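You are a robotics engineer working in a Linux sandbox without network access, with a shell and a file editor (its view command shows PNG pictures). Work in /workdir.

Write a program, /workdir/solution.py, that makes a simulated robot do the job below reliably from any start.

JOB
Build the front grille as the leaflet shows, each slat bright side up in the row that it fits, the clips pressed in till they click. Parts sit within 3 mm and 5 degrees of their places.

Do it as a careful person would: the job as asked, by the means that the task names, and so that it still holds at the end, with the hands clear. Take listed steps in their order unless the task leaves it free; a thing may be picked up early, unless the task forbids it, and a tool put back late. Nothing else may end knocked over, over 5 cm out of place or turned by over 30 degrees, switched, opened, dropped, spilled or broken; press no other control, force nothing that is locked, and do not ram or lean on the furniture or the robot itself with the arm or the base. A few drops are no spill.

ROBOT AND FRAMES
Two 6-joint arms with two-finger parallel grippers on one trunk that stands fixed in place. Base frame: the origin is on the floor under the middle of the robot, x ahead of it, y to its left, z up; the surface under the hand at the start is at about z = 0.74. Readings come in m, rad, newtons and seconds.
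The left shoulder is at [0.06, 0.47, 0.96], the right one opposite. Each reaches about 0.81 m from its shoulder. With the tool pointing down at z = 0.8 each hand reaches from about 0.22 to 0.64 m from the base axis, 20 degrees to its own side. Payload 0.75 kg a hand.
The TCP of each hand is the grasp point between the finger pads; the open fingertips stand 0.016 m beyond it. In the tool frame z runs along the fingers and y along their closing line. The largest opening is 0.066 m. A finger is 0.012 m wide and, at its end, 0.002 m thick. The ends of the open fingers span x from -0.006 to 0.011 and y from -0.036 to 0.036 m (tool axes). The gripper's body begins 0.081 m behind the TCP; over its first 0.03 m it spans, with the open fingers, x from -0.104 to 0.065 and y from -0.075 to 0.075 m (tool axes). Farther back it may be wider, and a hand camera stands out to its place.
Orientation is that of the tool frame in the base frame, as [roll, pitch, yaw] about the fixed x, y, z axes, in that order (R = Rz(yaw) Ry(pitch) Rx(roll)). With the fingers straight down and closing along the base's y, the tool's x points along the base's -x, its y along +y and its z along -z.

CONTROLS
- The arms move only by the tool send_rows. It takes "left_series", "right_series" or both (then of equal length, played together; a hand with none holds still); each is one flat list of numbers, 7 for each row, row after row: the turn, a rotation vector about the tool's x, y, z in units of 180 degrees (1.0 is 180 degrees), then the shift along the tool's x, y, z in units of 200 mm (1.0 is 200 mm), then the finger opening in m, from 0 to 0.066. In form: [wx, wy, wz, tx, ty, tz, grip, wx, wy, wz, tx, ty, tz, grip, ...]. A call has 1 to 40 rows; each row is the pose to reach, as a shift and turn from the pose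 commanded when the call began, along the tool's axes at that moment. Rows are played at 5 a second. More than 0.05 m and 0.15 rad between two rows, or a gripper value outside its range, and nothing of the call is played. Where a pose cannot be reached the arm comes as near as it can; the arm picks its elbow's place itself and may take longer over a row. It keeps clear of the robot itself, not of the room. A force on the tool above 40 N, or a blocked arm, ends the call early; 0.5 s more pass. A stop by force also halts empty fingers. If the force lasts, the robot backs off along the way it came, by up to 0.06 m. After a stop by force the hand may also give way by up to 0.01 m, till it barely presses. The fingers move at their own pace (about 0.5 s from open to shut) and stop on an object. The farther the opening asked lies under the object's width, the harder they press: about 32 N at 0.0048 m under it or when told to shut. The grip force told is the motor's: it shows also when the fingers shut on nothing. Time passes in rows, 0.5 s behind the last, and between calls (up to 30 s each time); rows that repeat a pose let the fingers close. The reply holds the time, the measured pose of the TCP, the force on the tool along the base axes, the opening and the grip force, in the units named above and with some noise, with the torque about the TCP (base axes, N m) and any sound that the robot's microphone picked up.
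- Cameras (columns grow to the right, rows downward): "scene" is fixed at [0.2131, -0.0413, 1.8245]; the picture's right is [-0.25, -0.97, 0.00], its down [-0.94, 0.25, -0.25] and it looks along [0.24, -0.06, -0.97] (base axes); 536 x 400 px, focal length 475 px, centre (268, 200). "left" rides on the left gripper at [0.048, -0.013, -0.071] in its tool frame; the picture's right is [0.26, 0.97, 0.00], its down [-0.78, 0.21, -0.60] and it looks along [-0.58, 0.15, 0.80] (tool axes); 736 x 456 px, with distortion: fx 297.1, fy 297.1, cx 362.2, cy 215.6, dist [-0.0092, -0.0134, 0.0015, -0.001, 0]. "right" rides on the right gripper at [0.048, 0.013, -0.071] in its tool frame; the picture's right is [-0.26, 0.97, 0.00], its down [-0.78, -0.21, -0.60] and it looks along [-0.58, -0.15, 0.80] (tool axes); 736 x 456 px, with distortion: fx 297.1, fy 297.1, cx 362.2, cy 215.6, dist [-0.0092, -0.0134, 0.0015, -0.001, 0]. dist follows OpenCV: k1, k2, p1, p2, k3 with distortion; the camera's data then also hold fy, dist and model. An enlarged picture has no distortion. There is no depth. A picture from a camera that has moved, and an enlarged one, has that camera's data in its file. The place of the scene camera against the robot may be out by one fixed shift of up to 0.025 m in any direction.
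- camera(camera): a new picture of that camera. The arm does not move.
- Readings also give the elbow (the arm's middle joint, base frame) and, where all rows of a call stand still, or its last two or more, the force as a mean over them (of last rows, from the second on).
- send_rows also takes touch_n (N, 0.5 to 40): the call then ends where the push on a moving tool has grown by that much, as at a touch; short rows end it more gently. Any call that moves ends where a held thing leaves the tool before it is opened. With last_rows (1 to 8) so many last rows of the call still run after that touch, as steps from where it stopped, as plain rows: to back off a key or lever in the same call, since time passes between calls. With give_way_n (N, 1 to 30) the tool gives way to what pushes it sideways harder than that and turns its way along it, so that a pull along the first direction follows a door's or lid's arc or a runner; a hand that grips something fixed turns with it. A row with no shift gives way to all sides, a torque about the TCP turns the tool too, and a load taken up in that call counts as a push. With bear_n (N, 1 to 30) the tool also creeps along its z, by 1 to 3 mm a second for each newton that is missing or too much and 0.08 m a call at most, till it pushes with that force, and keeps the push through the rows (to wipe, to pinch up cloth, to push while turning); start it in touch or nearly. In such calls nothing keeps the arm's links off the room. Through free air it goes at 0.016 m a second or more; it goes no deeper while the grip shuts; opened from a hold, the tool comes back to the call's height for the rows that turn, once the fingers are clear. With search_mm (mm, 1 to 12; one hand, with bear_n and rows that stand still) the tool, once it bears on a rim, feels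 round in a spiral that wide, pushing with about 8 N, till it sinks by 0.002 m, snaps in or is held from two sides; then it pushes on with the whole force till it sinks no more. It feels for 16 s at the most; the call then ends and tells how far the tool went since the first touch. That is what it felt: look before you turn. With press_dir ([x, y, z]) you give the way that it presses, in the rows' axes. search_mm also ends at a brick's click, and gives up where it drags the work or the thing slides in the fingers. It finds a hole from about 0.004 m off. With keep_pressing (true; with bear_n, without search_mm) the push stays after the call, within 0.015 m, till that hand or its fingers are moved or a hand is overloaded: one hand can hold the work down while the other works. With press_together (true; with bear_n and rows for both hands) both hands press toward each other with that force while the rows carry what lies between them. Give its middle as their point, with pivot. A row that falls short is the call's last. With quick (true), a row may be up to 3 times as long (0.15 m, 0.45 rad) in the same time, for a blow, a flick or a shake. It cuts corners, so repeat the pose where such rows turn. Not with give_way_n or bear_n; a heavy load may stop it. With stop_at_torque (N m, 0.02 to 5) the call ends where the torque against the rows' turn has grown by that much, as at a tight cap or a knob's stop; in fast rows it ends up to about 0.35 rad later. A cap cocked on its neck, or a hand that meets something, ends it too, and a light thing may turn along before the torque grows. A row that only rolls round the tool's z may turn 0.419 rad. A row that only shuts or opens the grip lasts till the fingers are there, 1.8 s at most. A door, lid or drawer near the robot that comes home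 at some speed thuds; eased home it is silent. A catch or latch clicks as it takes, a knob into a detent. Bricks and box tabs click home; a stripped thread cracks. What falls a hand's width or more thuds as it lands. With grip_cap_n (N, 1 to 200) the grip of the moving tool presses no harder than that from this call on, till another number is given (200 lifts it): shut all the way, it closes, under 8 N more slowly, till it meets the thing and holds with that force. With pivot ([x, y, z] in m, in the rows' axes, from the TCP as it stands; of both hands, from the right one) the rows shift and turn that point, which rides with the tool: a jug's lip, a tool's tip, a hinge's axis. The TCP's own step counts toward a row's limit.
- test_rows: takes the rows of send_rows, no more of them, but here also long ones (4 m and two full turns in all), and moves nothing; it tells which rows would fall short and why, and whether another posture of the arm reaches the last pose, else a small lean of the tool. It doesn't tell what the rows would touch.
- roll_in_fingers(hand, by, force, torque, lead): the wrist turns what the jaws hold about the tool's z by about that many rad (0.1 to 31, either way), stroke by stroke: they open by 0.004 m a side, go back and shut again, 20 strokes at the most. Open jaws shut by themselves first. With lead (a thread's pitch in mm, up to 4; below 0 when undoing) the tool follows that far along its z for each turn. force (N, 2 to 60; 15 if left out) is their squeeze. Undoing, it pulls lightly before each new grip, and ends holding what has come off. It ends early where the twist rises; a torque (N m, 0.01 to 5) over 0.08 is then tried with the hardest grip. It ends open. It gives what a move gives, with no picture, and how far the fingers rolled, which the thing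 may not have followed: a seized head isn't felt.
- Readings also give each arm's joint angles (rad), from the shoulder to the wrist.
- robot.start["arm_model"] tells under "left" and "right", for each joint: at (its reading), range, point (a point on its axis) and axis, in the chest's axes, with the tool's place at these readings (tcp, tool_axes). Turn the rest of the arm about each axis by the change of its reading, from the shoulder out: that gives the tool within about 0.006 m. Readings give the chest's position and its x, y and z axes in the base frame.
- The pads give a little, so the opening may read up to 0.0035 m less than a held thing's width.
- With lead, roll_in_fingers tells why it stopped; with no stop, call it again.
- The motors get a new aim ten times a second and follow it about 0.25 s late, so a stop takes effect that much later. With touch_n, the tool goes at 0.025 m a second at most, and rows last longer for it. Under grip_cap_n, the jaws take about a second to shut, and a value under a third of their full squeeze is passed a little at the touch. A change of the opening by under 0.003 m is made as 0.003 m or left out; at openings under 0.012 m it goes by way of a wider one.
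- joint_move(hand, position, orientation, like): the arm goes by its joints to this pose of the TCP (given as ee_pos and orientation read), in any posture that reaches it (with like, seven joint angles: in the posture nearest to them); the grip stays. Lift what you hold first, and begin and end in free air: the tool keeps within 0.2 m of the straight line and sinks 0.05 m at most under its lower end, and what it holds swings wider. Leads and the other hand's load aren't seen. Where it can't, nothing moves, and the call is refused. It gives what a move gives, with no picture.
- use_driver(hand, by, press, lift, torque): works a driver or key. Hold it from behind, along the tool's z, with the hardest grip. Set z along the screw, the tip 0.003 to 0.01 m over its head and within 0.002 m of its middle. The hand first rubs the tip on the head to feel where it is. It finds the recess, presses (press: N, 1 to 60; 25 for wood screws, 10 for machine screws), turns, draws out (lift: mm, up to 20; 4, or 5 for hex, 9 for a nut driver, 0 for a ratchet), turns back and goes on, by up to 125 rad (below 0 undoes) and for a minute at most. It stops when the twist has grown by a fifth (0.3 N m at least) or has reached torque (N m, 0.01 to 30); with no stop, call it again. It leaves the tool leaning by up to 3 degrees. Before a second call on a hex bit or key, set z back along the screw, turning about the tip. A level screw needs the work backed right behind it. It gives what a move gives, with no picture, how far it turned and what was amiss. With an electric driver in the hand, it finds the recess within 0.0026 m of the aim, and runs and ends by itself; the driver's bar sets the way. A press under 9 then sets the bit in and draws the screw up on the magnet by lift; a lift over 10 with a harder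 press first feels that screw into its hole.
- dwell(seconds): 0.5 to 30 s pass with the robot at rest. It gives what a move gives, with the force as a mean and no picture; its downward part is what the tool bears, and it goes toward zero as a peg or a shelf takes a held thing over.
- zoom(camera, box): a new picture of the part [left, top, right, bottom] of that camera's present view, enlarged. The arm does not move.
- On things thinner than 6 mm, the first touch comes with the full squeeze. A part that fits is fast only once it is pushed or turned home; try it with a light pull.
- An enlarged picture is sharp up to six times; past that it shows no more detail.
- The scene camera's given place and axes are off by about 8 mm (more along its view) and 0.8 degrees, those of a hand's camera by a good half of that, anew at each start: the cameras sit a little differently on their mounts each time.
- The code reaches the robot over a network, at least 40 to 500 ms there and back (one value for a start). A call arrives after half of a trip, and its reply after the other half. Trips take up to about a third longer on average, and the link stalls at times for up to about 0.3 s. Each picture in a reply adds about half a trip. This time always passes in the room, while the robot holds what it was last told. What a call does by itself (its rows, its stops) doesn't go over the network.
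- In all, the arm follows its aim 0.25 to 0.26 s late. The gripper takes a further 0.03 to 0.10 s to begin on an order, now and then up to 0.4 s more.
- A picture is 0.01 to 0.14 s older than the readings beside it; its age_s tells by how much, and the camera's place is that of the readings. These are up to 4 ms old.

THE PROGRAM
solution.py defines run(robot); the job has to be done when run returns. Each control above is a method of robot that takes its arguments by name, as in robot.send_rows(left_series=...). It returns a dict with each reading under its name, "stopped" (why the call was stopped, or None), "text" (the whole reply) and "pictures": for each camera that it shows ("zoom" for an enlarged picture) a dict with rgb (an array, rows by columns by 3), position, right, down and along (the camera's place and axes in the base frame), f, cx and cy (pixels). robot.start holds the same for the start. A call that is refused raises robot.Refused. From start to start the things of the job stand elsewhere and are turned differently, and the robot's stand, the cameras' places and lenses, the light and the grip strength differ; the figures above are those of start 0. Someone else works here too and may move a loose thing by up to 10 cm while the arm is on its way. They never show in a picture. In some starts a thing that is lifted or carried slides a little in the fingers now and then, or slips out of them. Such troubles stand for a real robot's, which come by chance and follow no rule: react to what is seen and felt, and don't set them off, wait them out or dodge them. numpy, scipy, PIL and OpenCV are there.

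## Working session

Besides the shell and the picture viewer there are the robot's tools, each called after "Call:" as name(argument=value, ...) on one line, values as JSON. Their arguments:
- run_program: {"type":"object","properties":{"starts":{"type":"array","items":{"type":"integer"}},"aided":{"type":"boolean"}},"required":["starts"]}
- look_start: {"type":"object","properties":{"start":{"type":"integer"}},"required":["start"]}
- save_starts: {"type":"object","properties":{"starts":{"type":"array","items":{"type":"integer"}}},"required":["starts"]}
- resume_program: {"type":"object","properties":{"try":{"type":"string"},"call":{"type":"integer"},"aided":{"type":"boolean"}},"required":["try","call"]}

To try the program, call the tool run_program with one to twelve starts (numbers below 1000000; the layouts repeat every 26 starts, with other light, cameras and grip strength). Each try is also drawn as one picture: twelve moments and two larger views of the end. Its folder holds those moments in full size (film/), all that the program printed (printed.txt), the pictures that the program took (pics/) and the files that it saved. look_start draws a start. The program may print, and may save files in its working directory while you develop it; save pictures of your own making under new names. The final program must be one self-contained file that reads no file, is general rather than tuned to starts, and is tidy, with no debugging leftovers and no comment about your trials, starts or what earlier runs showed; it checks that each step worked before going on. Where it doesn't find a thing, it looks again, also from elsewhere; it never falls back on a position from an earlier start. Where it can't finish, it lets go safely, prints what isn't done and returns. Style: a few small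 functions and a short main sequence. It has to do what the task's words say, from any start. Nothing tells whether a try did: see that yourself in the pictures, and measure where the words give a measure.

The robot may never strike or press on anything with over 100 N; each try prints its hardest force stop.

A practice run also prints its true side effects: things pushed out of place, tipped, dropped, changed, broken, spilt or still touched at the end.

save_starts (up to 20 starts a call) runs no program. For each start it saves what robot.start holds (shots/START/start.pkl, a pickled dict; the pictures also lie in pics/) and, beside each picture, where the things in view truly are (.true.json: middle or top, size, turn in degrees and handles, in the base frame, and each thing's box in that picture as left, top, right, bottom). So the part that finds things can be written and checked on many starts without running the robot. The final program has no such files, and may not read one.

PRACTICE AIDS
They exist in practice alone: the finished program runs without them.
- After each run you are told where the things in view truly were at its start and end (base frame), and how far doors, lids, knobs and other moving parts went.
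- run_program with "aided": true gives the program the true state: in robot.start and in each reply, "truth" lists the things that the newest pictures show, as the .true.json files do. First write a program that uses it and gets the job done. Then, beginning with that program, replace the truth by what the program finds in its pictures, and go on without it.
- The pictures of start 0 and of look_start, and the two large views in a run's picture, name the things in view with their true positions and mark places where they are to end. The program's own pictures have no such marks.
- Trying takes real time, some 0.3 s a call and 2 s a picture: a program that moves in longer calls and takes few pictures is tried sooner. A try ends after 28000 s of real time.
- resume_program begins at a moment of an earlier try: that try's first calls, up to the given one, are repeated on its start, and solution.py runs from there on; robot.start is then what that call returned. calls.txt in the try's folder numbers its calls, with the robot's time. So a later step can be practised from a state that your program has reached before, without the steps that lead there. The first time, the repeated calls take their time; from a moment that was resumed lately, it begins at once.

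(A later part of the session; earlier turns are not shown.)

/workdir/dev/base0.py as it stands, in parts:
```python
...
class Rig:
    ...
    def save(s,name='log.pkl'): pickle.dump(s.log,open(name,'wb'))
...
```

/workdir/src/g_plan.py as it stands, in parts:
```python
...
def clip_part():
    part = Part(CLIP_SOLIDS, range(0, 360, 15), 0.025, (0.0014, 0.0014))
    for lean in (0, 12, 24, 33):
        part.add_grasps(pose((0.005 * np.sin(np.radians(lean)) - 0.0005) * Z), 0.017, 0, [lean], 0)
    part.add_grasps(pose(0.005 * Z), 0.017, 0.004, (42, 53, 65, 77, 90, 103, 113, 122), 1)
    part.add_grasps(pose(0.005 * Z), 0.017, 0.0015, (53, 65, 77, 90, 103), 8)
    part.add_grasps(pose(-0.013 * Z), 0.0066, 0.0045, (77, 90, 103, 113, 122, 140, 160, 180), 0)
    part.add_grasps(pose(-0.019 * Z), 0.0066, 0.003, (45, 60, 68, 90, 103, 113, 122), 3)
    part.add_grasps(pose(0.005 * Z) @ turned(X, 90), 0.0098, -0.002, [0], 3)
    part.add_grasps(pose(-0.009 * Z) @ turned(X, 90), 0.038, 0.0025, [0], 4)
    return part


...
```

```bash
cd /workdir && sed -i 's/(0.005 \* np.sin(np.radians(lean)) - 0.0005)/(0.004 * np.sin(np.radians(lean)) - 0.0005)/' src/g_plan.py && cat dev/final.py && python3 dev/final.py && wc solution.py && grep -n -i "LOG\|SAVE\|OUT\[" solution.py | head; sed -n '/^def spot_fallen_clip/,$p' src/e_parts.py
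```

```text
# builds the final solution.py: the source without the development log
import glob,re,ast,builtins,sys
parts=[open(f).read().strip('\n') for f in sorted(glob.glob('/workdir/src/[a-w]_*.py'))]
lines=[l for l in '\n\n\n'.join(parts).split('\n') if not re.match(r'\s*(LOG\(|SAVE\(|trace = \[\]|trace\.append)',l)]
src='\n'.join(lines)+'\n'; tree=ast.parse(src)
assert not re.search(r'\b(LOG|SAVE|OUT|mm|truth|pickle|open)\(|\bOUT\b',src)
loads={n.id for n in ast.walk(tree) if isinstance(n,ast.Name) and isinstance(n.ctx,ast.Load)}|{n.attr for n in ast.walk(tree) if isinstance(n,ast.Attribute) and isinstance(n.ctx,ast.Load)}
defs={n.name for n in ast.walk(tree) if isinstance(n,(ast.FunctionDef,ast.ClassDef))}
stores={n.id for n in ast.walk(tree) if isinstance(n,ast.Name) and isinstance(n.ctx,ast.Store)}|{a.arg for n in ast.walk(tree) if isinstance(n,ast.arguments) for a in n.args+n.kwonlyargs+[x for x in (n.vararg,n.kwarg) if x]}
attrs={n.attr for n in ast.walk(tree) if isinstance(n,ast.Attribute) and isinstance(n.ctx,ast.Store)}
imports={(a.asname or a.name) for n in ast.walk(tree) if isinstance(n,(ast.Import,ast.ImportFrom)) for a in n.names}
print('unused:',sorted((defs|stores|imports|attrs)-loads-{'_','run','__init__'}))
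names={n.id for n in ast.walk(tree) if isinstance(n,ast.Name)}
print('undefined:',sorted(names-defs-stores-imports-set(dir(builtins))-{h.name for h in ast.walk(tree) if isinstance(h,ast.ExceptHandler)}))
for f in ast.walk(tree):
    if isinstance(f,ast.FunctionDef):
        l={n.id for n in ast.walk(f) if isinstance(n,ast.Name) and isinstance(n.ctx,ast.Load)}
        s={n.id for n in ast.walk(f) if isinstance(n,ast.Name) and isinstance(n.ctx,ast.Store)}|{a.arg for a in f.args.args}
        if s-l-{'_','self'}: print('local unused',f.name,s-l-{'_','self'})
print(len(lines),'lines;',sum(len(l)>120 for l in lines),'over 120')
open(sys.argv[1] if sys.argv[1:] else '/workdir/solution.py','w').write(src)
unused: []
undefined: []
2006 lines; 0 over 120
 2006 11884 93868 solution.py
187:    ratio = cv2.GaussianBlur(np.log((view.light + 15) / (earlier.light + 15)), (0, 0), 1.5)
219:    return cv2.morphologyEx(image, cv2.MORPH_TOPHAT, np.ones((2 * radius + 1,) * 2))
549:    floor = view.sample(np.log(view.light + 8), view.project(apply(frame, grid(corner, -corner, FLOOR, pixel))))
804:    top -= np.maximum(*(cv2.morphologyEx(top, cv2.MORPH_OPEN, np.ones(line)) for line in ((1, 45), (45, 1))))
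870:def log_redness(view):
872:    return 80 * np.log(redness(view) + 15)
892:        return fit_outline(guess @ pose(-0.005 * Z), views, outline, log_redness, spread, (8, 4, 3, 3), 0.0015)
def spot_fallen_clip(view, frame):
    """The score and place of the best clip-coloured blot on the grille, long stripes aside."""
    spots = grid([-0.163, -0.093], [0.163, 0.093], 0.028, 0.001)
    spots[..., 0] *= 1 + 1.5 * spots[..., 1]
    top = np.nan_to_num(view.sample(duskiness(view), view.project(apply(frame, spots))))
    top -= np.maximum(*(cv2.morphologyEx(top, cv2.MORPH_OPEN, np.ones(line)) for line in ((1, 45), (45, 1))))
    scores = cv2.blur(top, (13, 13))
    return scores.max(), apply(frame, spots.reshape(-1, 3)[scores.argmax()])


def end_choices(views, T, width):
    """For each height, where the top of a bar along T's x axis may end, and how well that stands out in the views."""
    def mean(x, y, long, wide):
        blurred = cv2.blur(colour, (round(long / cell) | 1, round(wide / cell) | 1))
        return np.roll(blurred, (-round(y / cell), -round(x / cell)), (0, 1))

    cell, beside = 0.0004, width / 2 + 0.0012
    for height in np.arange(-0.018, 0.0201, 0.001):
        spots, scores = apply(T, grid([0.1, -0.018], [0.2, 0.018], height, cell)), []
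        for view in views:
            colour = view.sample(view.colour, view.project(spots))
            hidden, colour = np.uint8(np.isnan(colour[..., 0])), np.nan_to_num(colour)
            inside = mean(-0.007, 0, 0.01, width - 0.001)
            left, right = (norm(inside - mean(-0.007, side * beside, 0.01, 0.002), axis=2) for side in (1, -1))
            edge = norm(mean(-0.0008, 0, 0.0012, width - 0.002) - mean(0.0008, 0, 0.0012, width - 0.002), axis=2)
            scores.append(np.where(cv2.dilate(hidden, np.ones((5, 9))), -9, (left * right * edge ** 2) ** (1 / 8)))
        total, spots = np.mean(scores, axis=0)[26:-26, 32:-8], spots[26:-26, 32:-8]
        yield total.max(), spots.reshape(-1, 3)[total.argmax()]


def bar_ends(views, T, width):
    """The scores and places of both ends of the bar's top; in doubt, the bar lies level."""
    pairs = itertools.product(*(end_choices(views, T @ turned(Z, way), width) for way in (180, 0)))
    (a, start), (b, end) = max(pairs, key=lambda pair: pair[0][0] + pair[1][0] - 12 * abs(pair[0][1] - pair[1][1])[2])
    return np.array([a, b]), start, end


def measure_slat(views, T):
    """The pose and the nominal length of the slat whose top is near T; None if the views show none."""
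    def shine(across):
        line = apply(T, np.outer(np.linspace(-0.1, 0.1, 20), X) + across * Y)[None]
        return np.nanmedian([view.sample(view.light, view.project(line)) / usual(view, view.light) for view in views])

    for view in views:
        view.colour = np.dstack([0.4 * view.light, view.warmth])
    (scores, start, end), wide = bar_ends(views, T, 0.01), bar_ends(views, T, 0.016)
    T, roll, depth = axes_along((start + end) / 2, end - start), 0, 0.007
    LOG('shine', round(shine(0), 2), np.round([*scores, *wide[0]], 1))
    if shine(0) < 0.4:
        roll, depth = 180, 0.008
        if wide[0].sum() > scores.sum() - 0.5 or T[2, 3] < TABLE + 0.0135:  # on its side
            scores, start, end = wide
            T, depth = axes_along((start + end) / 2, end - start), 0.005
            roll = 90 * np.sign(shine(-0.006) - shine(0.006))
    misses = np.abs(np.array(SLAT_LENGTHS) - 0.003 - norm(end - start))
    LOG('slat', mm(norm(end - start)), roll, mm(T[2, 3] - TABLE), mm(T[2, 0]))
    if misses.min() < 0.005 and scores.min() > 3.3:
        return T @ pose(-depth * Z) @ turned(X, roll), SLAT_LENGTHS[misses.argmin()]


def surround_edges(*_):
    outer, inner = (np.insert(rim, 2, SURROUND_HEIGHT, axis=1) for rim in (SURROUND_OUTER[::-1], SURROUND_INNER))
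    return np.r_[outer, inner], np.r_[np.roll(outer, -1, axis=0), np.roll(inner, -1, axis=0)]


def clip_edges(view, T):
    return silhouette(view, T, [CLIP_SOLIDS[0], CLIP_SOLIDS[1] * [1, 1, 0.8] - 0.005 * Z])


def redness(view):
    return view.rgb[..., 0]


def log_redness(view):
    """Shows an edge in the shade as clearly as one in the light."""
    return 80 * np.log(redness(view) + 15)


def spots_around(point, reach, heights):
    return np.vstack([grid(point[:2] - reach, point[:2] + reach, TABLE + height, 0.0015) for height in heights])


def measure_clips(views, near, top=0.044):
    """The poses of the clips around a point whose heads are no higher than top, the clearest first."""
    def black(points, radius):
        shades, seen = [], 0
        for view in views:
            size, pixels = 1 + int(2 * radius * view.f / norm(view.T[:3, 3] - near)), view.project(points)
            shades.append(view.sample(cv2.blur(np.nan_to_num(blackness(view), nan=0.8), (size, size)), pixels))
            seen += np.isfinite(view.sample(view.light, pixels))
        shades = np.nan_to_num(shades)
        return (shades.min(axis=0) + shades.mean(axis=0)) / 2 * (seen >= 2)

    def fit(guess, outline, tilt):
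        spread = [0.003, 0.003, 0.003, tilt, tilt, 0]
        return fit_outline(guess @ pose(-0.005 * Z), views, outline, log_redness, spread, (8, 4, 3, 3), 0.0015)

    spots = spots_around(near, 0.045, np.arange(0.006, top, 0.002))
    scores, clips = black(spots, 0.007), []
    while scores.max() > 0.6:
        head = spots.reshape(-1, 3)[scores.argmax()]
        if head[2] > TABLE + 0.028:
            T, share = fit(pose(head), lambda view, T: silhouette(view, T, CLIP_SOLIDS[:1]), 0)
            if abs(T[2, 3] - TABLE - 0.0335) < 0.003:
                T[2, 3] = TABLE + 0.0365
        else:
            lying = [pose(head) @ turned(Z, yaw) @ turned(Y, 80) for yaw in range(0, 360, 5)]
            shanks = np.array([apply(T, np.outer(np.linspace(-0.029, -0.009, 9), Z)) for T in lying])
            shades = black(shanks, 0.002).mean(axis=1)
            peaks = np.argsort(-shades * (shades == maximum_filter1d(shades, 5, mode="wrap")))[:3]
            options = [fit(lying[k], clip_edges, 0.15) for k in peaks] + [fit(pose(head) @ DOWN, clip_edges, 0.03)]
            T, share = max(options, key=lambda option: option[1])
        LOG('clip', round(scores.max(), 2), round(share, 2), mm(T[:3, 3] - [0, 0, TABLE]), T[:3, 2].round(2))
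        if share > 0.28 and share + scores.max() > 1.22 and apply(T, CLIP_SOLIDS[0])[:, 2].min() > TABLE - 0.004:
            clips.append(axes_along(T[:3, 3], -T[:3, 2]) @ turned(Y, -90) if abs(T[2, 2]) < 0.9 else T)
        scores[norm(spots[..., :2] - head[:2], axis=-1) < 0.016] = 0
    return clips


def measure_fallen_clip(views, near):
    """The pose, at any tilt, of a clip on the grille near a point; None if the views show none."""
    def cover(T):
        total = 0
        for view, image in zip(views, images):
            mask = np.zeros(image.shape, np.uint8)
            for solid in CLIP_SOLIDS:
                cv2.fillConvexPoly(mask, cv2.convexHull(np.int32(16 * view.project(apply(T, solid)))), 1, shift=4)
            total += image[mask > 0].sum() * (norm(view.T[:3, 3] - near) / view.f) ** 2
        return total / len(views) / 0.0003 - 30 * max(0, TABLE + 0.005 - apply(T, -0.026 * Z)[2])

    def at(step):
        return rough @ pose(0.003 * step[:3], [*0.2 * step[3:], 0])

    images = [np.nan_to_num(duskiness(view)) for view in views]
    images = [image - cv2.blur(image, (61, 61)) - 0.2 for image in images]
    spots = spots_around(near, 0.025, np.arange(0.01, 0.052, 0.0015))
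    shades = [view.sample(cv2.blur(image, (25, 25)), view.project(spots)) for view, image in zip(views, images)]
    head = pose(spots.reshape(-1, 3)[np.nan_to_num(shades).sum(axis=0).argmax()])
    rough = max((head @ turned(Z, yaw) @ turned(Y, tilt) @ pose(-0.005 * Z)
                 for tilt in range(10, 180, 15) for yaw in range(0, 360, 10)), key=cover)
    T = at(minimize(lambda step: -cover(at(step)), np.zeros(5), method="Nelder-Mead",
                    options={"initial_simplex": np.eye(6, 5), "xatol": 0.03, "fatol": 0.002}).x)
    LOG('fallen', round(cover(T), 2), mm(T[:3, 3] - [0, 0, TABLE]), T[:3, 2].round(2))
    if cover(T) < 0.2:
        return None
    if T[2, 2] > 0 and apply(T, 0.005 * Z)[2] < TABLE + 0.0235:  # between the slats, where only its top is lit
        T[2, 2:] = 0.22, TABLE + FLOOR + 0.0083
    return axes_along(T[:3, 3], -T[:3, 2]) @ turned(Y, -90)


def measure_held(view, tool, held):
    """Where a clip lies in the fingers, from a side view; None if the view does not show it."""
    def match(image, polygons, cell, yaws):
        return next(best_matches(view, image, np.array([[-0.06] * 2, [0.06] * 2]), 0, cell, polygons, yaws, 0.002))

    low, high = np.percentile(redness(view), (3, 70))
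    dark, side = np.clip(1 - 2 * (redness(view) - low) / (high - low), -0.5, 0.5), turned(X, 90)
    view.T = inv(tool @ side) @ view.T
    clear, fingers = match(dark, [FINGER_SIDE], 0.0002, np.arange(-3, 3.1, 0.5))
    view.T = inv(fingers) @ view.T
    dark[np.isnan(view.without(inv(side), finger_solids(0.01), 2).light)] = 0
    head = side @ pose(apply(inv(side) @ held, 0.005 * Z) * [1, 1, 0])
    shapes = [apply(inv(head) @ held, solid)[:, :2] for solid in CLIP_SOLIDS]
    shapes = [shape[ConvexHull(shape).vertices] for shape in shapes]
    rough = np.degrees(yaw_of(match(dark, shapes, 0.0006, range(0, 360, 4))[1]))
    score, seen = match(dark, shapes, 0.0002, rough + np.arange(-4, 4.1, 0.5))
    LOG('held', round(clear, 2), round(score, 2), mm(step_to(inv(side) @ head, seen)[:2]), round(np.degrees(yaw_of(seen))), mm(fingers[:2, 3]))
    if clear > 0.55 and score > 0.35 and norm(apply(side, seen[:3, 3]) - TIP) < 0.03:
        return side @ seen @ inv(head) @ held
```

Call:
run_program(starts=[1159,1160,1161,1162,1163,1164,1165,1166,1167,1168,1169,1170])

```text
start 1159: the program ran to its end; ended at 1598 s after 848 calls; force stops 0; side effects: none; picture: runs/086_start1159/film.png
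truly, at the start (base frame, m): grille frame middle [0.398, 0.036, 0.755], turned -96.0 degrees; shortest grille slat middle [0.504, 0.347, 0.76], turned -8.0 degrees; short grille slat middle [0.554, 0.499, 0.755], turned 7.0 degrees; medium grille slat middle [0.499, 0.308, 0.76], turned -8.0 degrees; long grille slat middle [0.51, 0.387, 0.76], turned -8.0 degrees; longest grille slat middle [0.515, 0.426, 0.76], turned -8.0 degrees; grille surround middle [0.492, -0.412, 0.747], turned -47.0 degrees; push clip middle [0.587, 0.217, 0.747], turned 15.0 degrees; push clip middle [0.589, 0.096, 0.766], turned -95.0 degrees; push clip middle [0.584, 0.041, 0.766], turned -95.0 degrees; push clip middle [0.558, -0.035, 0.749], turned 9.0 degrees; slat rest middle [0.51, 0.387, 0.746], turned -8.0 degrees; clip stand middle [0.587, 0.069, 0.757], turned -95.0 degrees
truly, at the end (base frame, m): grille frame middle [0.4, 0.034, 0.755], turned -97.0 degrees; shortest grille slat middle [0.346, 0.041, 0.756], turned -97.0 degrees; short grille slat middle [0.373, 0.038, 0.756], turned -97.0 degrees; medium grille slat middle [0.4, 0.035, 0.756], turned -97.0 degrees; long grille slat middle [0.427, 0.032, 0.756], turned -97.0 degrees; longest grille slat middle [0.453, 0.029, 0.756], turned -97.0 degrees; grille surround middle [0.4, 0.035, 0.772], turned -97.0 degrees; push clip middle [0.467, -0.126, 0.771], turned 91.0 degrees; push clip middle [0.303, -0.07, 0.771], turned -132.0 degrees; push clip middle [0.502, 0.175, 0.771], turned -85.0 degrees; push clip middle [0.329, 0.157, 0.771], turned -88.0 degrees
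Setback: the fingers did not get hold of the part
Setback: the clip is askew in the fingers

start 1160: the program ran to its end; ended at 1878 s after 950 calls; force stops 0; side effects: none; picture: runs/086_start1160/film.png
truly, at the start (base frame, m): grille frame middle [0.448, -0.169, 0.755], turned -92.0 degrees; shortest grille slat middle [0.437, 0.116, 0.76], turned -2.0 degrees; short grille slat middle [0.481, 0.297, 0.748], turned 7.0 degrees; medium grille slat middle [0.436, 0.076, 0.76], turned -2.0 degrees; long grille slat middle [0.439, 0.156, 0.76], turned -2.0 degrees; longest grille slat middle [0.44, 0.196, 0.76], turned -2.0 degrees; grille surround middle [0.498, -0.497, 0.747], turned 178.0 degrees; push clip middle [0.609, -0.032, 0.747], turned -141.0 degrees; push clip middle [0.633, -0.188, 0.752], turned -177.0 degrees; push clip middle [0.616, -0.265, 0.766], turned -103.0 degrees; push clip middle [0.604, -0.319, 0.766], turned -103.0 degrees; slat rest middle [0.439, 0.156, 0.746], turned -2.0 degrees
truly, at the end (base frame, m): grille frame middle [0.445, -0.172, 0.755], turned -92.0 degrees; shortest grille slat middle [0.391, -0.17, 0.756], turned 88.0 degrees; short grille slat middle [0.418, -0.171, 0.756], turned 88.0 degrees; medium grille slat middle [0.445, -0.172, 0.756], turned -92.0 degrees; long grille slat middle [0.473, -0.172, 0.756], turned -92.0 degrees; longest grille slat middle [0.499, -0.174, 0.756], turned 88.0 degrees; grille surround middle [0.445, -0.172, 0.772], turned -92.0 degrees; push clip middle [0.356, -0.283, 0.771], turned 37.0 degrees; push clip middle [0.536, -0.023, 0.771], turned 136.0 degrees; push clip middle [0.524, -0.327, 0.771], turned -104.0 degrees; push clip middle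 [0.365, -0.054, 0.771], turned -77.0 degrees

start 1161: the program ran to its end; ended at 2088 s after 856 calls; force stops 0; side effects: none; picture: runs/086_start1161/film.png
truly, at the start (base frame, m): grille frame middle [0.454, -0.096, 0.755], turned -92.0 degrees; shortest grille slat middle [0.428, 0.221, 0.76], turned -14.0 degrees; short grille slat middle [0.484, 0.388, 0.745], turned -1.0 degrees; medium grille slat middle [0.418, 0.182, 0.76], turned -14.0 degrees; long grille slat middle [0.437, 0.26, 0.76], turned -14.0 degrees; longest grille slat middle [0.447, 0.299, 0.76], turned -14.0 degrees; grille surround middle [0.468, -0.546, 0.747], turned 101.0 degrees; push clip middle [0.644, 0.076, 0.747], turned 3.0 degrees; push clip middle [0.62, -0.098, 0.766], turned -96.0 degrees; push clip middle [0.615, -0.153, 0.766], turned -96.0 degrees; push clip middle [0.612, -0.236, 0.749], turned -9.0 degrees; slat rest middle [0.437, 0.26, 0.746], turned -14.0 degrees; clip stand middle [0.617, -0.126, 0.757], turned -96.0 degrees
truly, at the end (base frame, m): grille frame middle [0.458, -0.098, 0.755], turned -91.0 degrees; shortest grille slat middle [0.404, -0.097, 0.756], turned 89.0 degrees; short grille slat middle [0.43, -0.098, 0.756], turned -91.0 degrees; medium grille slat middle [0.458, -0.098, 0.756], turned -91.0 degrees; long grille slat middle [0.484, -0.1, 0.756], turned 89.0 degrees; longest grille slat middle [0.512, -0.1, 0.756], turned 89.0 degrees; grille surround middle [0.458, -0.098, 0.772], turned -91.0 degrees; push clip middle [0.546, 0.051, 0.771], turned 70.0 degrees; push clip middle [0.54, -0.252, 0.771], turned -97.0 degrees; push clip middle [0.375, 0.018, 0.771], turned -77.0 degrees; push clip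 middle [0.37, -0.211, 0.771], turned -117.0 degrees

start 1162: the program ran to its end; ended at 1927 s after 908 calls; force stops 0; side effects: none; picture: runs/086_start1162/film.png
truly, at the start (base frame, m): grille frame middle [0.398, 0.045, 0.755], turned -88.0 degrees; shortest grille slat middle [0.433, 0.332, 0.76], turned 7.0 degrees; short grille slat middle [0.418, 0.451, 0.76], turned 7.0 degrees; medium grille slat middle [0.531, 0.276, 0.745], turned -175.0 degrees; long grille slat middle [0.428, 0.372, 0.76], turned 7.0 degrees; longest grille slat middle [0.423, 0.411, 0.76], turned 7.0 degrees; grille surround middle [0.479, -0.412, 0.747], turned -10.0 degrees; push clip middle [0.572, 0.074, 0.752], turned -23.0 degrees; push clip middle [0.573, 0.038, 0.766], turned -78.0 degrees; push clip middle [0.585, 0.004, 0.752], turned -153.0 degrees; push clip middle [0.595, -0.07, 0.766], turned -78.0 degrees; slat rest middle [0.428, 0.372, 0.746], turned 7.0 degrees; clip stand middle [0.578, 0.011, 0.757], turned -78.0 degrees
truly, at the end (base frame, m): grille frame middle [0.399, 0.045, 0.755], turned -88.0 degrees; shortest grille slat middle [0.344, 0.045, 0.756], turned -88.0 degrees; short grille slat middle [0.372, 0.045, 0.756], turned -88.0 degrees; medium grille slat middle [0.398, 0.045, 0.756], turned 92.0 degrees; long grille slat middle [0.425, 0.047, 0.756], turned -88.0 degrees; longest grille slat middle [0.452, 0.047, 0.756], turned -88.0 degrees; grille surround middle [0.399, 0.045, 0.772], turned -88.0 degrees; push clip middle [0.479, 0.2, 0.771], turned 153.0 degrees; push clip middle [0.317, -0.071, 0.771], turned -108.0 degrees; push clip middle [0.31, 0.157, 0.771], turned -72.0 degrees; push clip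 middle [0.488, -0.104, 0.771], turned -70.0 degrees

start 1163: the program ran to its end; ended at 1930 s after 844 calls; force stops 0; side effects: none; picture: runs/086_start1163/film.png
truly, at the start (base frame, m): grille frame middle [0.395, -0.036, 0.755], turned -88.0 degrees; shortest grille slat middle [0.416, 0.271, 0.76], turned -4.0 degrees; short grille slat middle [0.425, 0.391, 0.76], turned -4.0 degrees; medium grille slat middle [0.413, 0.231, 0.76], turned -4.0 degrees; long grille slat middle [0.419, 0.311, 0.76], turned -4.0 degrees; longest grille slat middle [0.422, 0.351, 0.76], turned -4.0 degrees; grille surround middle [0.454, -0.472, 0.747], turned -135.0 degrees; push clip middle [0.579, 0.095, 0.752], turned 100.0 degrees; push clip middle [0.589, 0.031, 0.766], turned -69.0 degrees; push clip middle [0.609, -0.02, 0.766], turned -69.0 degrees; push clip middle [0.629, -0.071, 0.766], turned -69.0 degrees; slat rest middle [0.419, 0.311, 0.746], turned -4.0 degrees; clip stand middle [0.599, 0.006, 0.757], turned -69.0 degrees
truly, at the end (base frame, m): grille frame middle [0.397, -0.042, 0.755], turned -87.0 degrees; shortest grille slat middle [0.343, -0.044, 0.756], turned -87.0 degrees; short grille slat middle [0.371, -0.043, 0.756], turned -87.0 degrees; medium grille slat middle [0.397, -0.041, 0.756], turned -87.0 degrees; long grille slat middle [0.424, -0.04, 0.756], turned 93.0 degrees; longest grille slat middle [0.451, -0.038, 0.756], turned 93.0 degrees; grille surround middle [0.397, -0.042, 0.772], turned -87.0 degrees; push clip middle [0.49, -0.189, 0.771], turned -152.0 degrees; push clip middle [0.474, 0.114, 0.771], turned -81.0 degrees; push clip middle [0.318, -0.16, 0.771], turned 131.0 degrees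; push clip middle [0.306, 0.068, 0.771], turned -41.0 degrees

start 1164: the program ran to its end; ended at 2329 s after 1086 calls; force stops 0; side effects: none; picture: runs/086_start1164/film.png
truly, at the start (base frame, m): grille frame middle [0.416, -0.095, 0.755], turned -88.0 degrees; shortest grille slat middle [0.444, 0.191, 0.76], turned -12.0 degrees; short grille slat middle [0.537, 0.348, 0.748], turned 15.0 degrees; medium grille slat middle [0.436, 0.152, 0.76], turned -12.0 degrees; long grille slat middle [0.452, 0.231, 0.76], turned -12.0 degrees; longest grille slat middle [0.461, 0.27, 0.76], turned -12.0 degrees; grille surround middle [0.545, -0.483, 0.747], turned 156.0 degrees; push clip middle [0.602, 0.044, 0.747], turned 148.0 degrees; push clip middle [0.646, -0.113, 0.752], turned 76.0 degrees; push clip middle [0.616, -0.201, 0.752], turned 48.0 degrees; push clip middle [0.619, -0.253, 0.766], turned -103.0 degrees; slat rest middle [0.452, 0.231, 0.746], turned -12.0 degrees; clip stand middle [0.638, -0.172, 0.757], turned -103.0 degrees
truly, at the end (base frame, m): grille frame middle [0.419, -0.103, 0.755], turned -88.0 degrees; shortest grille slat middle [0.365, -0.105, 0.756], turned -88.0 degrees; short grille slat middle [0.392, -0.103, 0.756], turned -88.0 degrees; medium grille slat middle [0.419, -0.103, 0.756], turned -88.0 degrees; long grille slat middle [0.446, -0.101, 0.756], turned -88.0 degrees; longest grille slat middle [0.472, -0.101, 0.756], turned 92.0 degrees; grille surround middle [0.419, -0.103, 0.772], turned -88.0 degrees; push clip middle [0.339, -0.221, 0.771], turned -4.0 degrees; push clip middle [0.497, 0.052, 0.771], turned -163.0 degrees; push clip middle [0.51, -0.251, 0.771],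 turned -160.0 degrees; push clip middle [0.329, 0.008, 0.771], turned -54.0 degrees
Setback: the fingers did not get hold of the part
Setback: the clip is askew in the fingers

start 1165: the program ran to its end; ended at 1604 s after 804 calls; force stops 0; side effects: none; picture: runs/086_start1165/film.png
truly, at the start (base frame, m): grille frame middle [0.377, -0.139, 0.755], turned -83.0 degrees; shortest grille slat middle [0.454, 0.148, 0.76], turned -3.0 degrees; short grille slat middle [0.432, 0.315, 0.748], turned 178.0 degrees; medium grille slat middle [0.452, 0.108, 0.76], turned -3.0 degrees; long grille slat middle [0.456, 0.188, 0.76], turned -3.0 degrees; longest grille slat middle [0.459, 0.228, 0.76], turned -3.0 degrees; grille surround middle [0.521, -0.567, 0.747], turned 92.0 degrees; push clip middle [0.643, -0.081, 0.747], turned -138.0 degrees; push clip middle [0.565, -0.1, 0.752], turned 2.0 degrees; push clip middle [0.57, -0.178, 0.766], turned -90.0 degrees; push clip middle [0.656, -0.18, 0.747], turned 66.0 degrees; slat rest middle [0.456, 0.188, 0.746], turned -3.0 degrees; clip stand middle [0.57, -0.15, 0.757], turned -90.0 degrees
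truly, at the end (base frame, m): grille frame middle [0.378, -0.141, 0.755], turned -83.0 degrees; shortest grille slat middle [0.325, -0.147, 0.756], turned -83.0 degrees; short grille slat middle [0.351, -0.144, 0.756], turned -83.0 degrees; medium grille slat middle [0.378, -0.141, 0.756], turned -83.0 degrees; long grille slat middle [0.405, -0.137, 0.756], turned -83.0 degrees; longest grille slat middle [0.432, -0.134, 0.756], turned -83.0 degrees; grille surround middle [0.378, -0.141, 0.772], turned -83.0 degrees; push clip middle [0.279, -0.039, 0.771], turned -127.0 degrees; push clip middle [0.443, 0.02, 0.771], turned -27.0 degrees; push clip middle [0.481, -0.281, 0.771], turned -98.0 degrees; push clip middle [0.308, -0.265, 0.771], turned 28.0 degrees

start 1166: the program ran to its end; ended at 1661 s after 767 calls; force stops 0; side effects: none; picture: runs/086_start1166/film.png
truly, at the start (base frame, m): grille frame middle [0.394, 0.003, 0.755], turned -80.0 degrees; shortest grille slat middle [0.459, 0.306, 0.76], turned -5.0 degrees; short grille slat middle [0.472, 0.478, 0.748], turned -177.0 degrees; medium grille slat middle [0.455, 0.266, 0.76], turned -5.0 degrees; long grille slat middle [0.462, 0.346, 0.76], turned -5.0 degrees; longest grille slat middle [0.465, 0.386, 0.76], turned -5.0 degrees; grille surround middle [0.435, -0.425, 0.747], turned 27.0 degrees; push clip middle [0.565, 0.086, 0.747], turned 14.0 degrees; push clip middle [0.603, -0.051, 0.766], turned -98.0 degrees; push clip middle [0.595, -0.106, 0.766], turned -98.0 degrees; push clip middle [0.604, -0.177, 0.749], turned -92.0 degrees; slat rest middle [0.462, 0.346, 0.746], turned -5.0 degrees; clip stand middle [0.599, -0.079, 0.757], turned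 -98.0 degrees
truly, at the end (base frame, m): grille frame middle [0.395, 0.001, 0.755], turned -80.0 degrees; shortest grille slat middle [0.341, -0.008, 0.756], turned -80.0 degrees; short grille slat middle [0.368, -0.003, 0.756], turned -80.0 degrees; medium grille slat middle [0.395, 0.002, 0.756], turned -80.0 degrees; long grille slat middle [0.421, 0.006, 0.756], turned -80.0 degrees; longest grille slat middle [0.447, 0.011, 0.756], turned -80.0 degrees; grille surround middle [0.395, 0.001, 0.772], turned -80.0 degrees; push clip middle [0.331, -0.126, 0.771], turned 86.0 degrees; push clip middle [0.291, 0.099, 0.771], turned -112.0 degrees; push clip middle [0.505, -0.133, 0.771], turned -74.0 degrees

start 1167: the program ran to its end; ended at 1981 s after 851 calls; force stops 0; side effects: none; picture: runs/086_start1167/film.png
truly, at the start (base frame, m): grille frame middle [0.399, -0.071, 0.755], turned -94.0 degrees; shortest grille slat middle [0.505, 0.248, 0.76], turned 21.0 degrees; short grille slat middle [0.518, 0.434, 0.748], turned -180.0 degrees; medium grille slat middle [0.519, 0.211, 0.76], turned 21.0 degrees; long grille slat middle [0.553, 0.308, 0.76], turned -158.0 degrees; longest grille slat middle [0.476, 0.323, 0.76], turned 21.0 degrees; grille surround middle [0.538, -0.495, 0.747], turned 15.0 degrees; push clip middle [0.521, 0.115, 0.747], turned -62.0 degrees; push clip middle [0.576, -0.013, 0.749], turned 9.0 degrees; push clip middle [0.63, -0.12, 0.749], turned -135.0 degrees; push clip middle [0.621, -0.192, 0.747], turned -122.0 degrees; slat rest middle [0.491, 0.285, 0.746], turned 21.0 degrees; clip stand middle [0.599, -0.018, 0.757], turned -70.0 degrees
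truly, at the end (base frame, m): grille frame middle [0.4, -0.071, 0.755], turned -93.0 degrees; shortest grille slat middle [0.346, -0.068, 0.756], turned -93.0 degrees; short grille slat middle [0.373, -0.069, 0.756], turned -93.0 degrees; medium grille slat middle [0.4, -0.07, 0.756], turned -93.0 degrees; long grille slat middle [0.427, -0.072, 0.756], turned 87.0 degrees; longest grille slat middle [0.454, -0.075, 0.756], turned 87.0 degrees; grille surround middle [0.4, -0.071, 0.772], turned -93.0 degrees; push clip middle [0.322, 0.048, 0.771], turned 21.0 degrees; push clip middle [0.476, -0.227, 0.771], turned -104.0 degrees; push clip middle [0.308, -0.18, 0.771], turned -109.0 degrees; push clip middle [0.493, 0.076, 0.771], turned -139.0 degrees
Setback: the fingers did not get hold of the part

start 1168: the program ran to its end; ended at 2115 s after 1028 calls; force stops 0; side effects: none; picture: runs/086_start1168/film.png
truly, at the start (base frame, m): grille frame middle [0.393, -0.078, 0.755], turned -90.0 degrees; shortest grille slat middle [0.424, 0.223, 0.76], turned -8.0 degrees; short grille slat middle [0.441, 0.342, 0.76], turned -8.0 degrees; medium grille slat middle [0.418, 0.183, 0.76], turned -8.0 degrees; long grille slat middle [0.43, 0.262, 0.76], turned -8.0 degrees; longest grille slat middle [0.469, 0.285, 0.76], turned 173.0 degrees; grille surround middle [0.616, -0.414, 0.747], turned 172.0 degrees; push clip middle [0.551, 0.111, 0.766], turned -79.0 degrees; push clip middle [0.55, 0.038, 0.752], turned -9.0 degrees; push clip middle [0.566, -0.016, 0.752], turned 13.0 degrees; push clip middle [0.58, -0.139, 0.747], turned -70.0 degrees; slat rest middle [0.43, 0.262, 0.746], turned -8.0 degrees; clip stand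 middle [0.567, 0.03, 0.757], turned -79.0 degrees
truly, at the end (base frame, m): grille frame middle [0.393, -0.08, 0.755], turned -90.0 degrees; shortest grille slat middle [0.339, -0.08, 0.756], turned -90.0 degrees; short grille slat middle [0.367, -0.08, 0.756], turned 90.0 degrees; medium grille slat middle [0.393, -0.079, 0.756], turned 90.0 degrees; long grille slat middle [0.42, -0.079, 0.756], turned 90.0 degrees; longest grille slat middle [0.447, -0.079, 0.756], turned -90.0 degrees; grille surround middle [0.393, -0.08, 0.772], turned -90.0 degrees; push clip middle [0.308, 0.034, 0.771], turned -106.0 degrees; push clip middle [0.478, -0.231, 0.771], turned 105.0 degrees; push clip middle [0.308, -0.194, 0.771], turned 89.0 degrees; push clip middle [0.478, 0.072, 0.771], turned 15.0 degrees
Setback: the clip is askew in the fingers
Setback: the fingers did not get hold of the part

start 1169: the program ran to its end; ended at 1951 s after 923 calls; force stops 0; side effects: none; picture: runs/086_start1169/film.png
truly, at the start (base frame, m): grille frame middle [0.415, 0.0, 0.755], turned -95.0 degrees; shortest grille slat middle [0.451, 0.328, 0.76], turned -7.0 degrees; short grille slat middle [0.465, 0.447, 0.76], turned -7.0 degrees; medium grille slat middle [0.446, 0.288, 0.76], turned -7.0 degrees; long grille slat middle [0.456, 0.367, 0.76], turned -7.0 degrees; longest grille slat middle [0.46, 0.407, 0.76], turned -7.0 degrees; grille surround middle [0.541, -0.427, 0.747], turned 168.0 degrees; push clip middle [0.543, 0.104, 0.747], turned -71.0 degrees; push clip middle [0.584, 0.035, 0.752], turned 20.0 degrees; push clip middle [0.58, -0.063, 0.766], turned -85.0 degrees; push clip middle [0.599, -0.195, 0.747], turned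 76.0 degrees; clip stand middle [0.578, -0.035, 0.757], turned -85.0 degrees; slat rest middle [0.456, 0.367, 0.746], turned -7.0 degrees
truly, at the end (base frame, m): grille frame middle [0.417, -0.001, 0.755], turned -94.0 degrees; shortest grille slat middle [0.364, 0.003, 0.756], turned -95.0 degrees; short grille slat middle [0.39, 0.001, 0.756], turned -95.0 degrees; medium grille slat middle [0.417, -0.002, 0.756], turned -94.0 degrees; long grille slat middle [0.444, -0.003, 0.756], turned -94.0 degrees; longest grille slat middle [0.471, -0.006, 0.756], turned 86.0 degrees; grille surround middle [0.418, -0.001, 0.772], turned -94.0 degrees; push clip middle [0.49, -0.159, 0.771], turned -171.0 degrees; push clip middle [0.514, 0.143, 0.771], turned -168.0 degrees; push clip middle [0.324, -0.109, 0.771], turned -65.0 degrees; push clip middle [0.341, 0.119, 0.771], turned -96.0 degrees

start 1170: the program ran to its end; ended at 1853 s after 905 calls; force stops 0; side effects: none; picture: runs/086_start1170/film.png
truly, at the start (base frame, m): grille frame middle [0.389, -0.15, 0.755], turned 94.0 degrees; shortest grille slat middle [0.495, 0.14, 0.76], turned 6.0 degrees; short grille slat middle [0.482, 0.259, 0.76], turned 6.0 degrees; medium grille slat middle [0.5, 0.1, 0.76], turned 6.0 degrees; long grille slat middle [0.491, 0.18, 0.76], turned 6.0 degrees; longest grille slat middle [0.486, 0.22, 0.76], turned 6.0 degrees; grille surround middle [0.455, -0.505, 0.747], turned -176.0 degrees; push clip middle [0.567, 0.02, 0.747], turned -119.0 degrees; push clip middle [0.57, -0.123, 0.766], turned -90.0 degrees; push clip middle [0.57, -0.195, 0.752], turned 171.0 degrees; push clip middle [0.646, -0.171, 0.747], turned -7.0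 degrees; slat rest middle [0.491, 0.18, 0.746], turned 6.0 degrees; clip stand middle [0.57, -0.15, 0.757], turned -90.0 degrees
truly, at the end (base frame, m): grille frame middle [0.387, -0.15, 0.755], turned 94.0 degrees; shortest grille slat middle [0.441, -0.146, 0.756], turned -86.0 degrees; short grille slat middle [0.414, -0.149, 0.756], turned 94.0 degrees; medium grille slat middle [0.387, -0.15, 0.756], turned -86.0 degrees; long grille slat middle [0.36, -0.152, 0.756], turned -87.0 degrees; longest grille slat middle [0.333, -0.153, 0.756], turned -86.0 degrees; grille surround middle [0.387, -0.15, 0.772], turned 94.0 degrees; push clip middle [0.479, -0.259, 0.771], turned 157.0 degrees; push clip middle [0.465, -0.031, 0.771], turned -71.0 degrees; push clip middle [0.293, -0.004, 0.771], turned 80.0 degrees; push clip middle [0.312, -0.307, 0.771], turned 28.0 degrees
Setback: the fingers did not get hold of the part
```

View /workdir/runs/086_start1166/film.png

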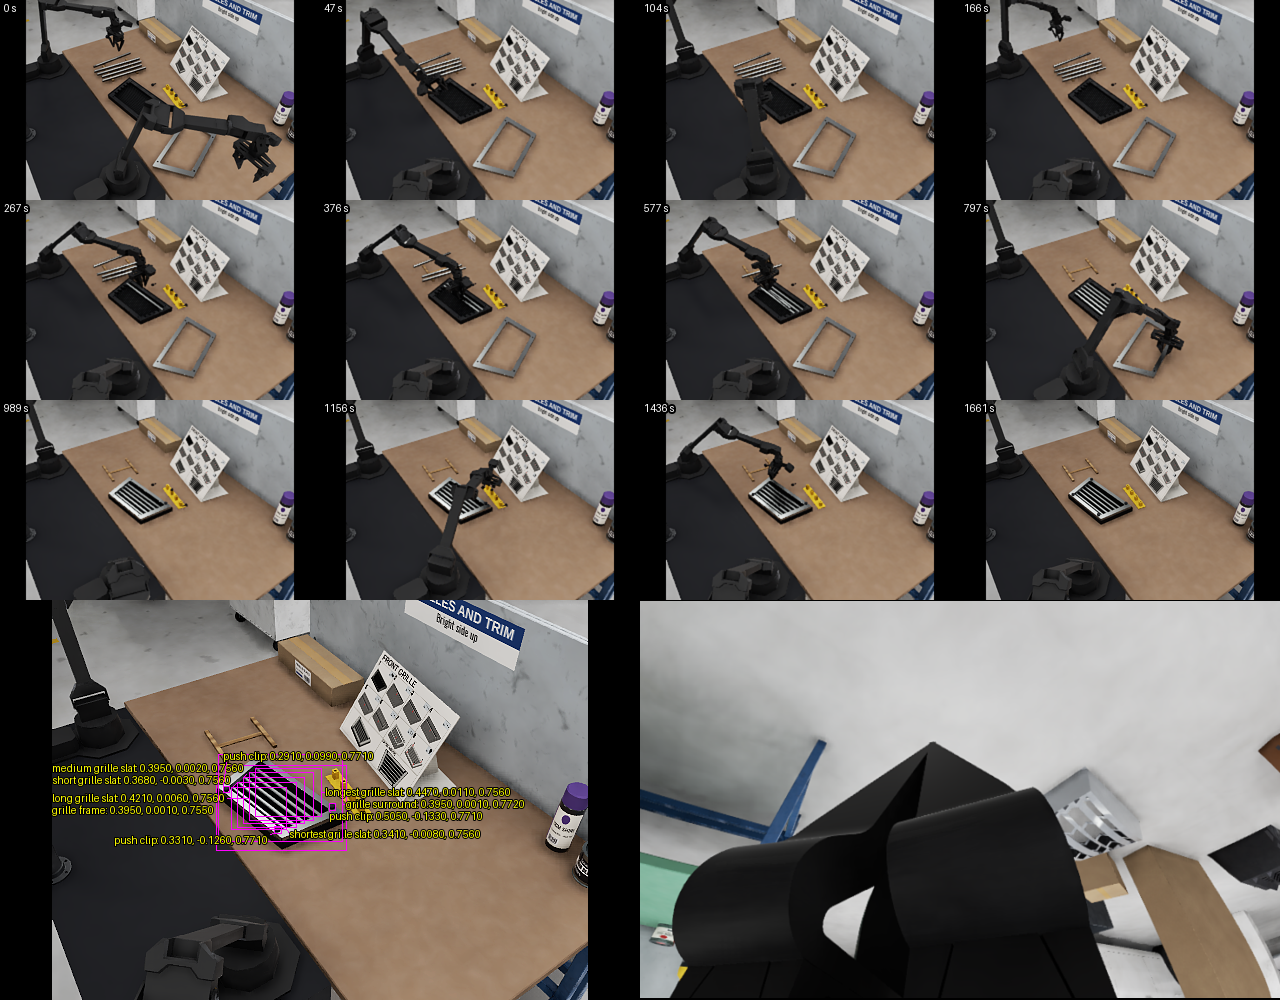

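```bash
cd /workdir && cp solution.py old/final_086.py && cp -r src old/src_086 && ls runs/086_start1166 runs/086_start1166/film && ls runs/086_start1166/pics | tail -8 && for d in runs/086_*; do echo $d $(grep -c -i "snap\|click" $d/calls.txt); done; tail -5 runs/086_start1166/calls.txt; df -h /workdir | tail -1
```

```text
runs/086_start1166:
calls.txt
film
film.png
pics
printed.txt
solution.py

runs/086_start1166/film:
00_0s.png
01_47s.png
02_104s.png
03_166s.png
04_267s.png
05_376s.png
06_577s.png
07_797s.png
08_989s.png
09_1156s.png
10_1436s.png
11_1661s.png
779_zoom.json
779_zoom.png
808_left.json
808_left.png
811_left.json
811_left.png
816_right.json
816_right.png
runs/086_start1159 0
runs/086_start1160 0
runs/086_start1161 0
runs/086_start1162 0
runs/086_start1163 0
runs/086_start1164 0
runs/086_start1165 0
runs/086_start1166 0
runs/086_start1167 0
runs/086_start1168 0
runs/086_start1169 0
runs/086_start1170 0
763 1645.2 s send_rows
764 1646.5 s send_rows
765 1649.7 s send_rows
766 1658.4 s send_rows
767 1660.8 s send_rows
/dev/vda        252G  5.0G   77G   7% /
```

```bash
cd /workdir && python3 -c "
from PIL import Image
d='runs/086_start1166/'
a=[Image.open(d+'pics/'+n).convert('RGB') for n in ('808_left.png','811_left.png','816_right.png')]
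f=Image.open(d+'film/11_1661s.png').convert('RGB'); print(f.size)
f=f.crop((150,140,334,254)).resize((736,456),Image.LANCZOS)
o=Image.new('RGB',(1472,912))
for i,im in enumerate(a+[f]): o.paste(im,((i%2)*736,(i//2)*456))
o.save('tmp/chk1166.png')"
```

```text
(640, 400)
```

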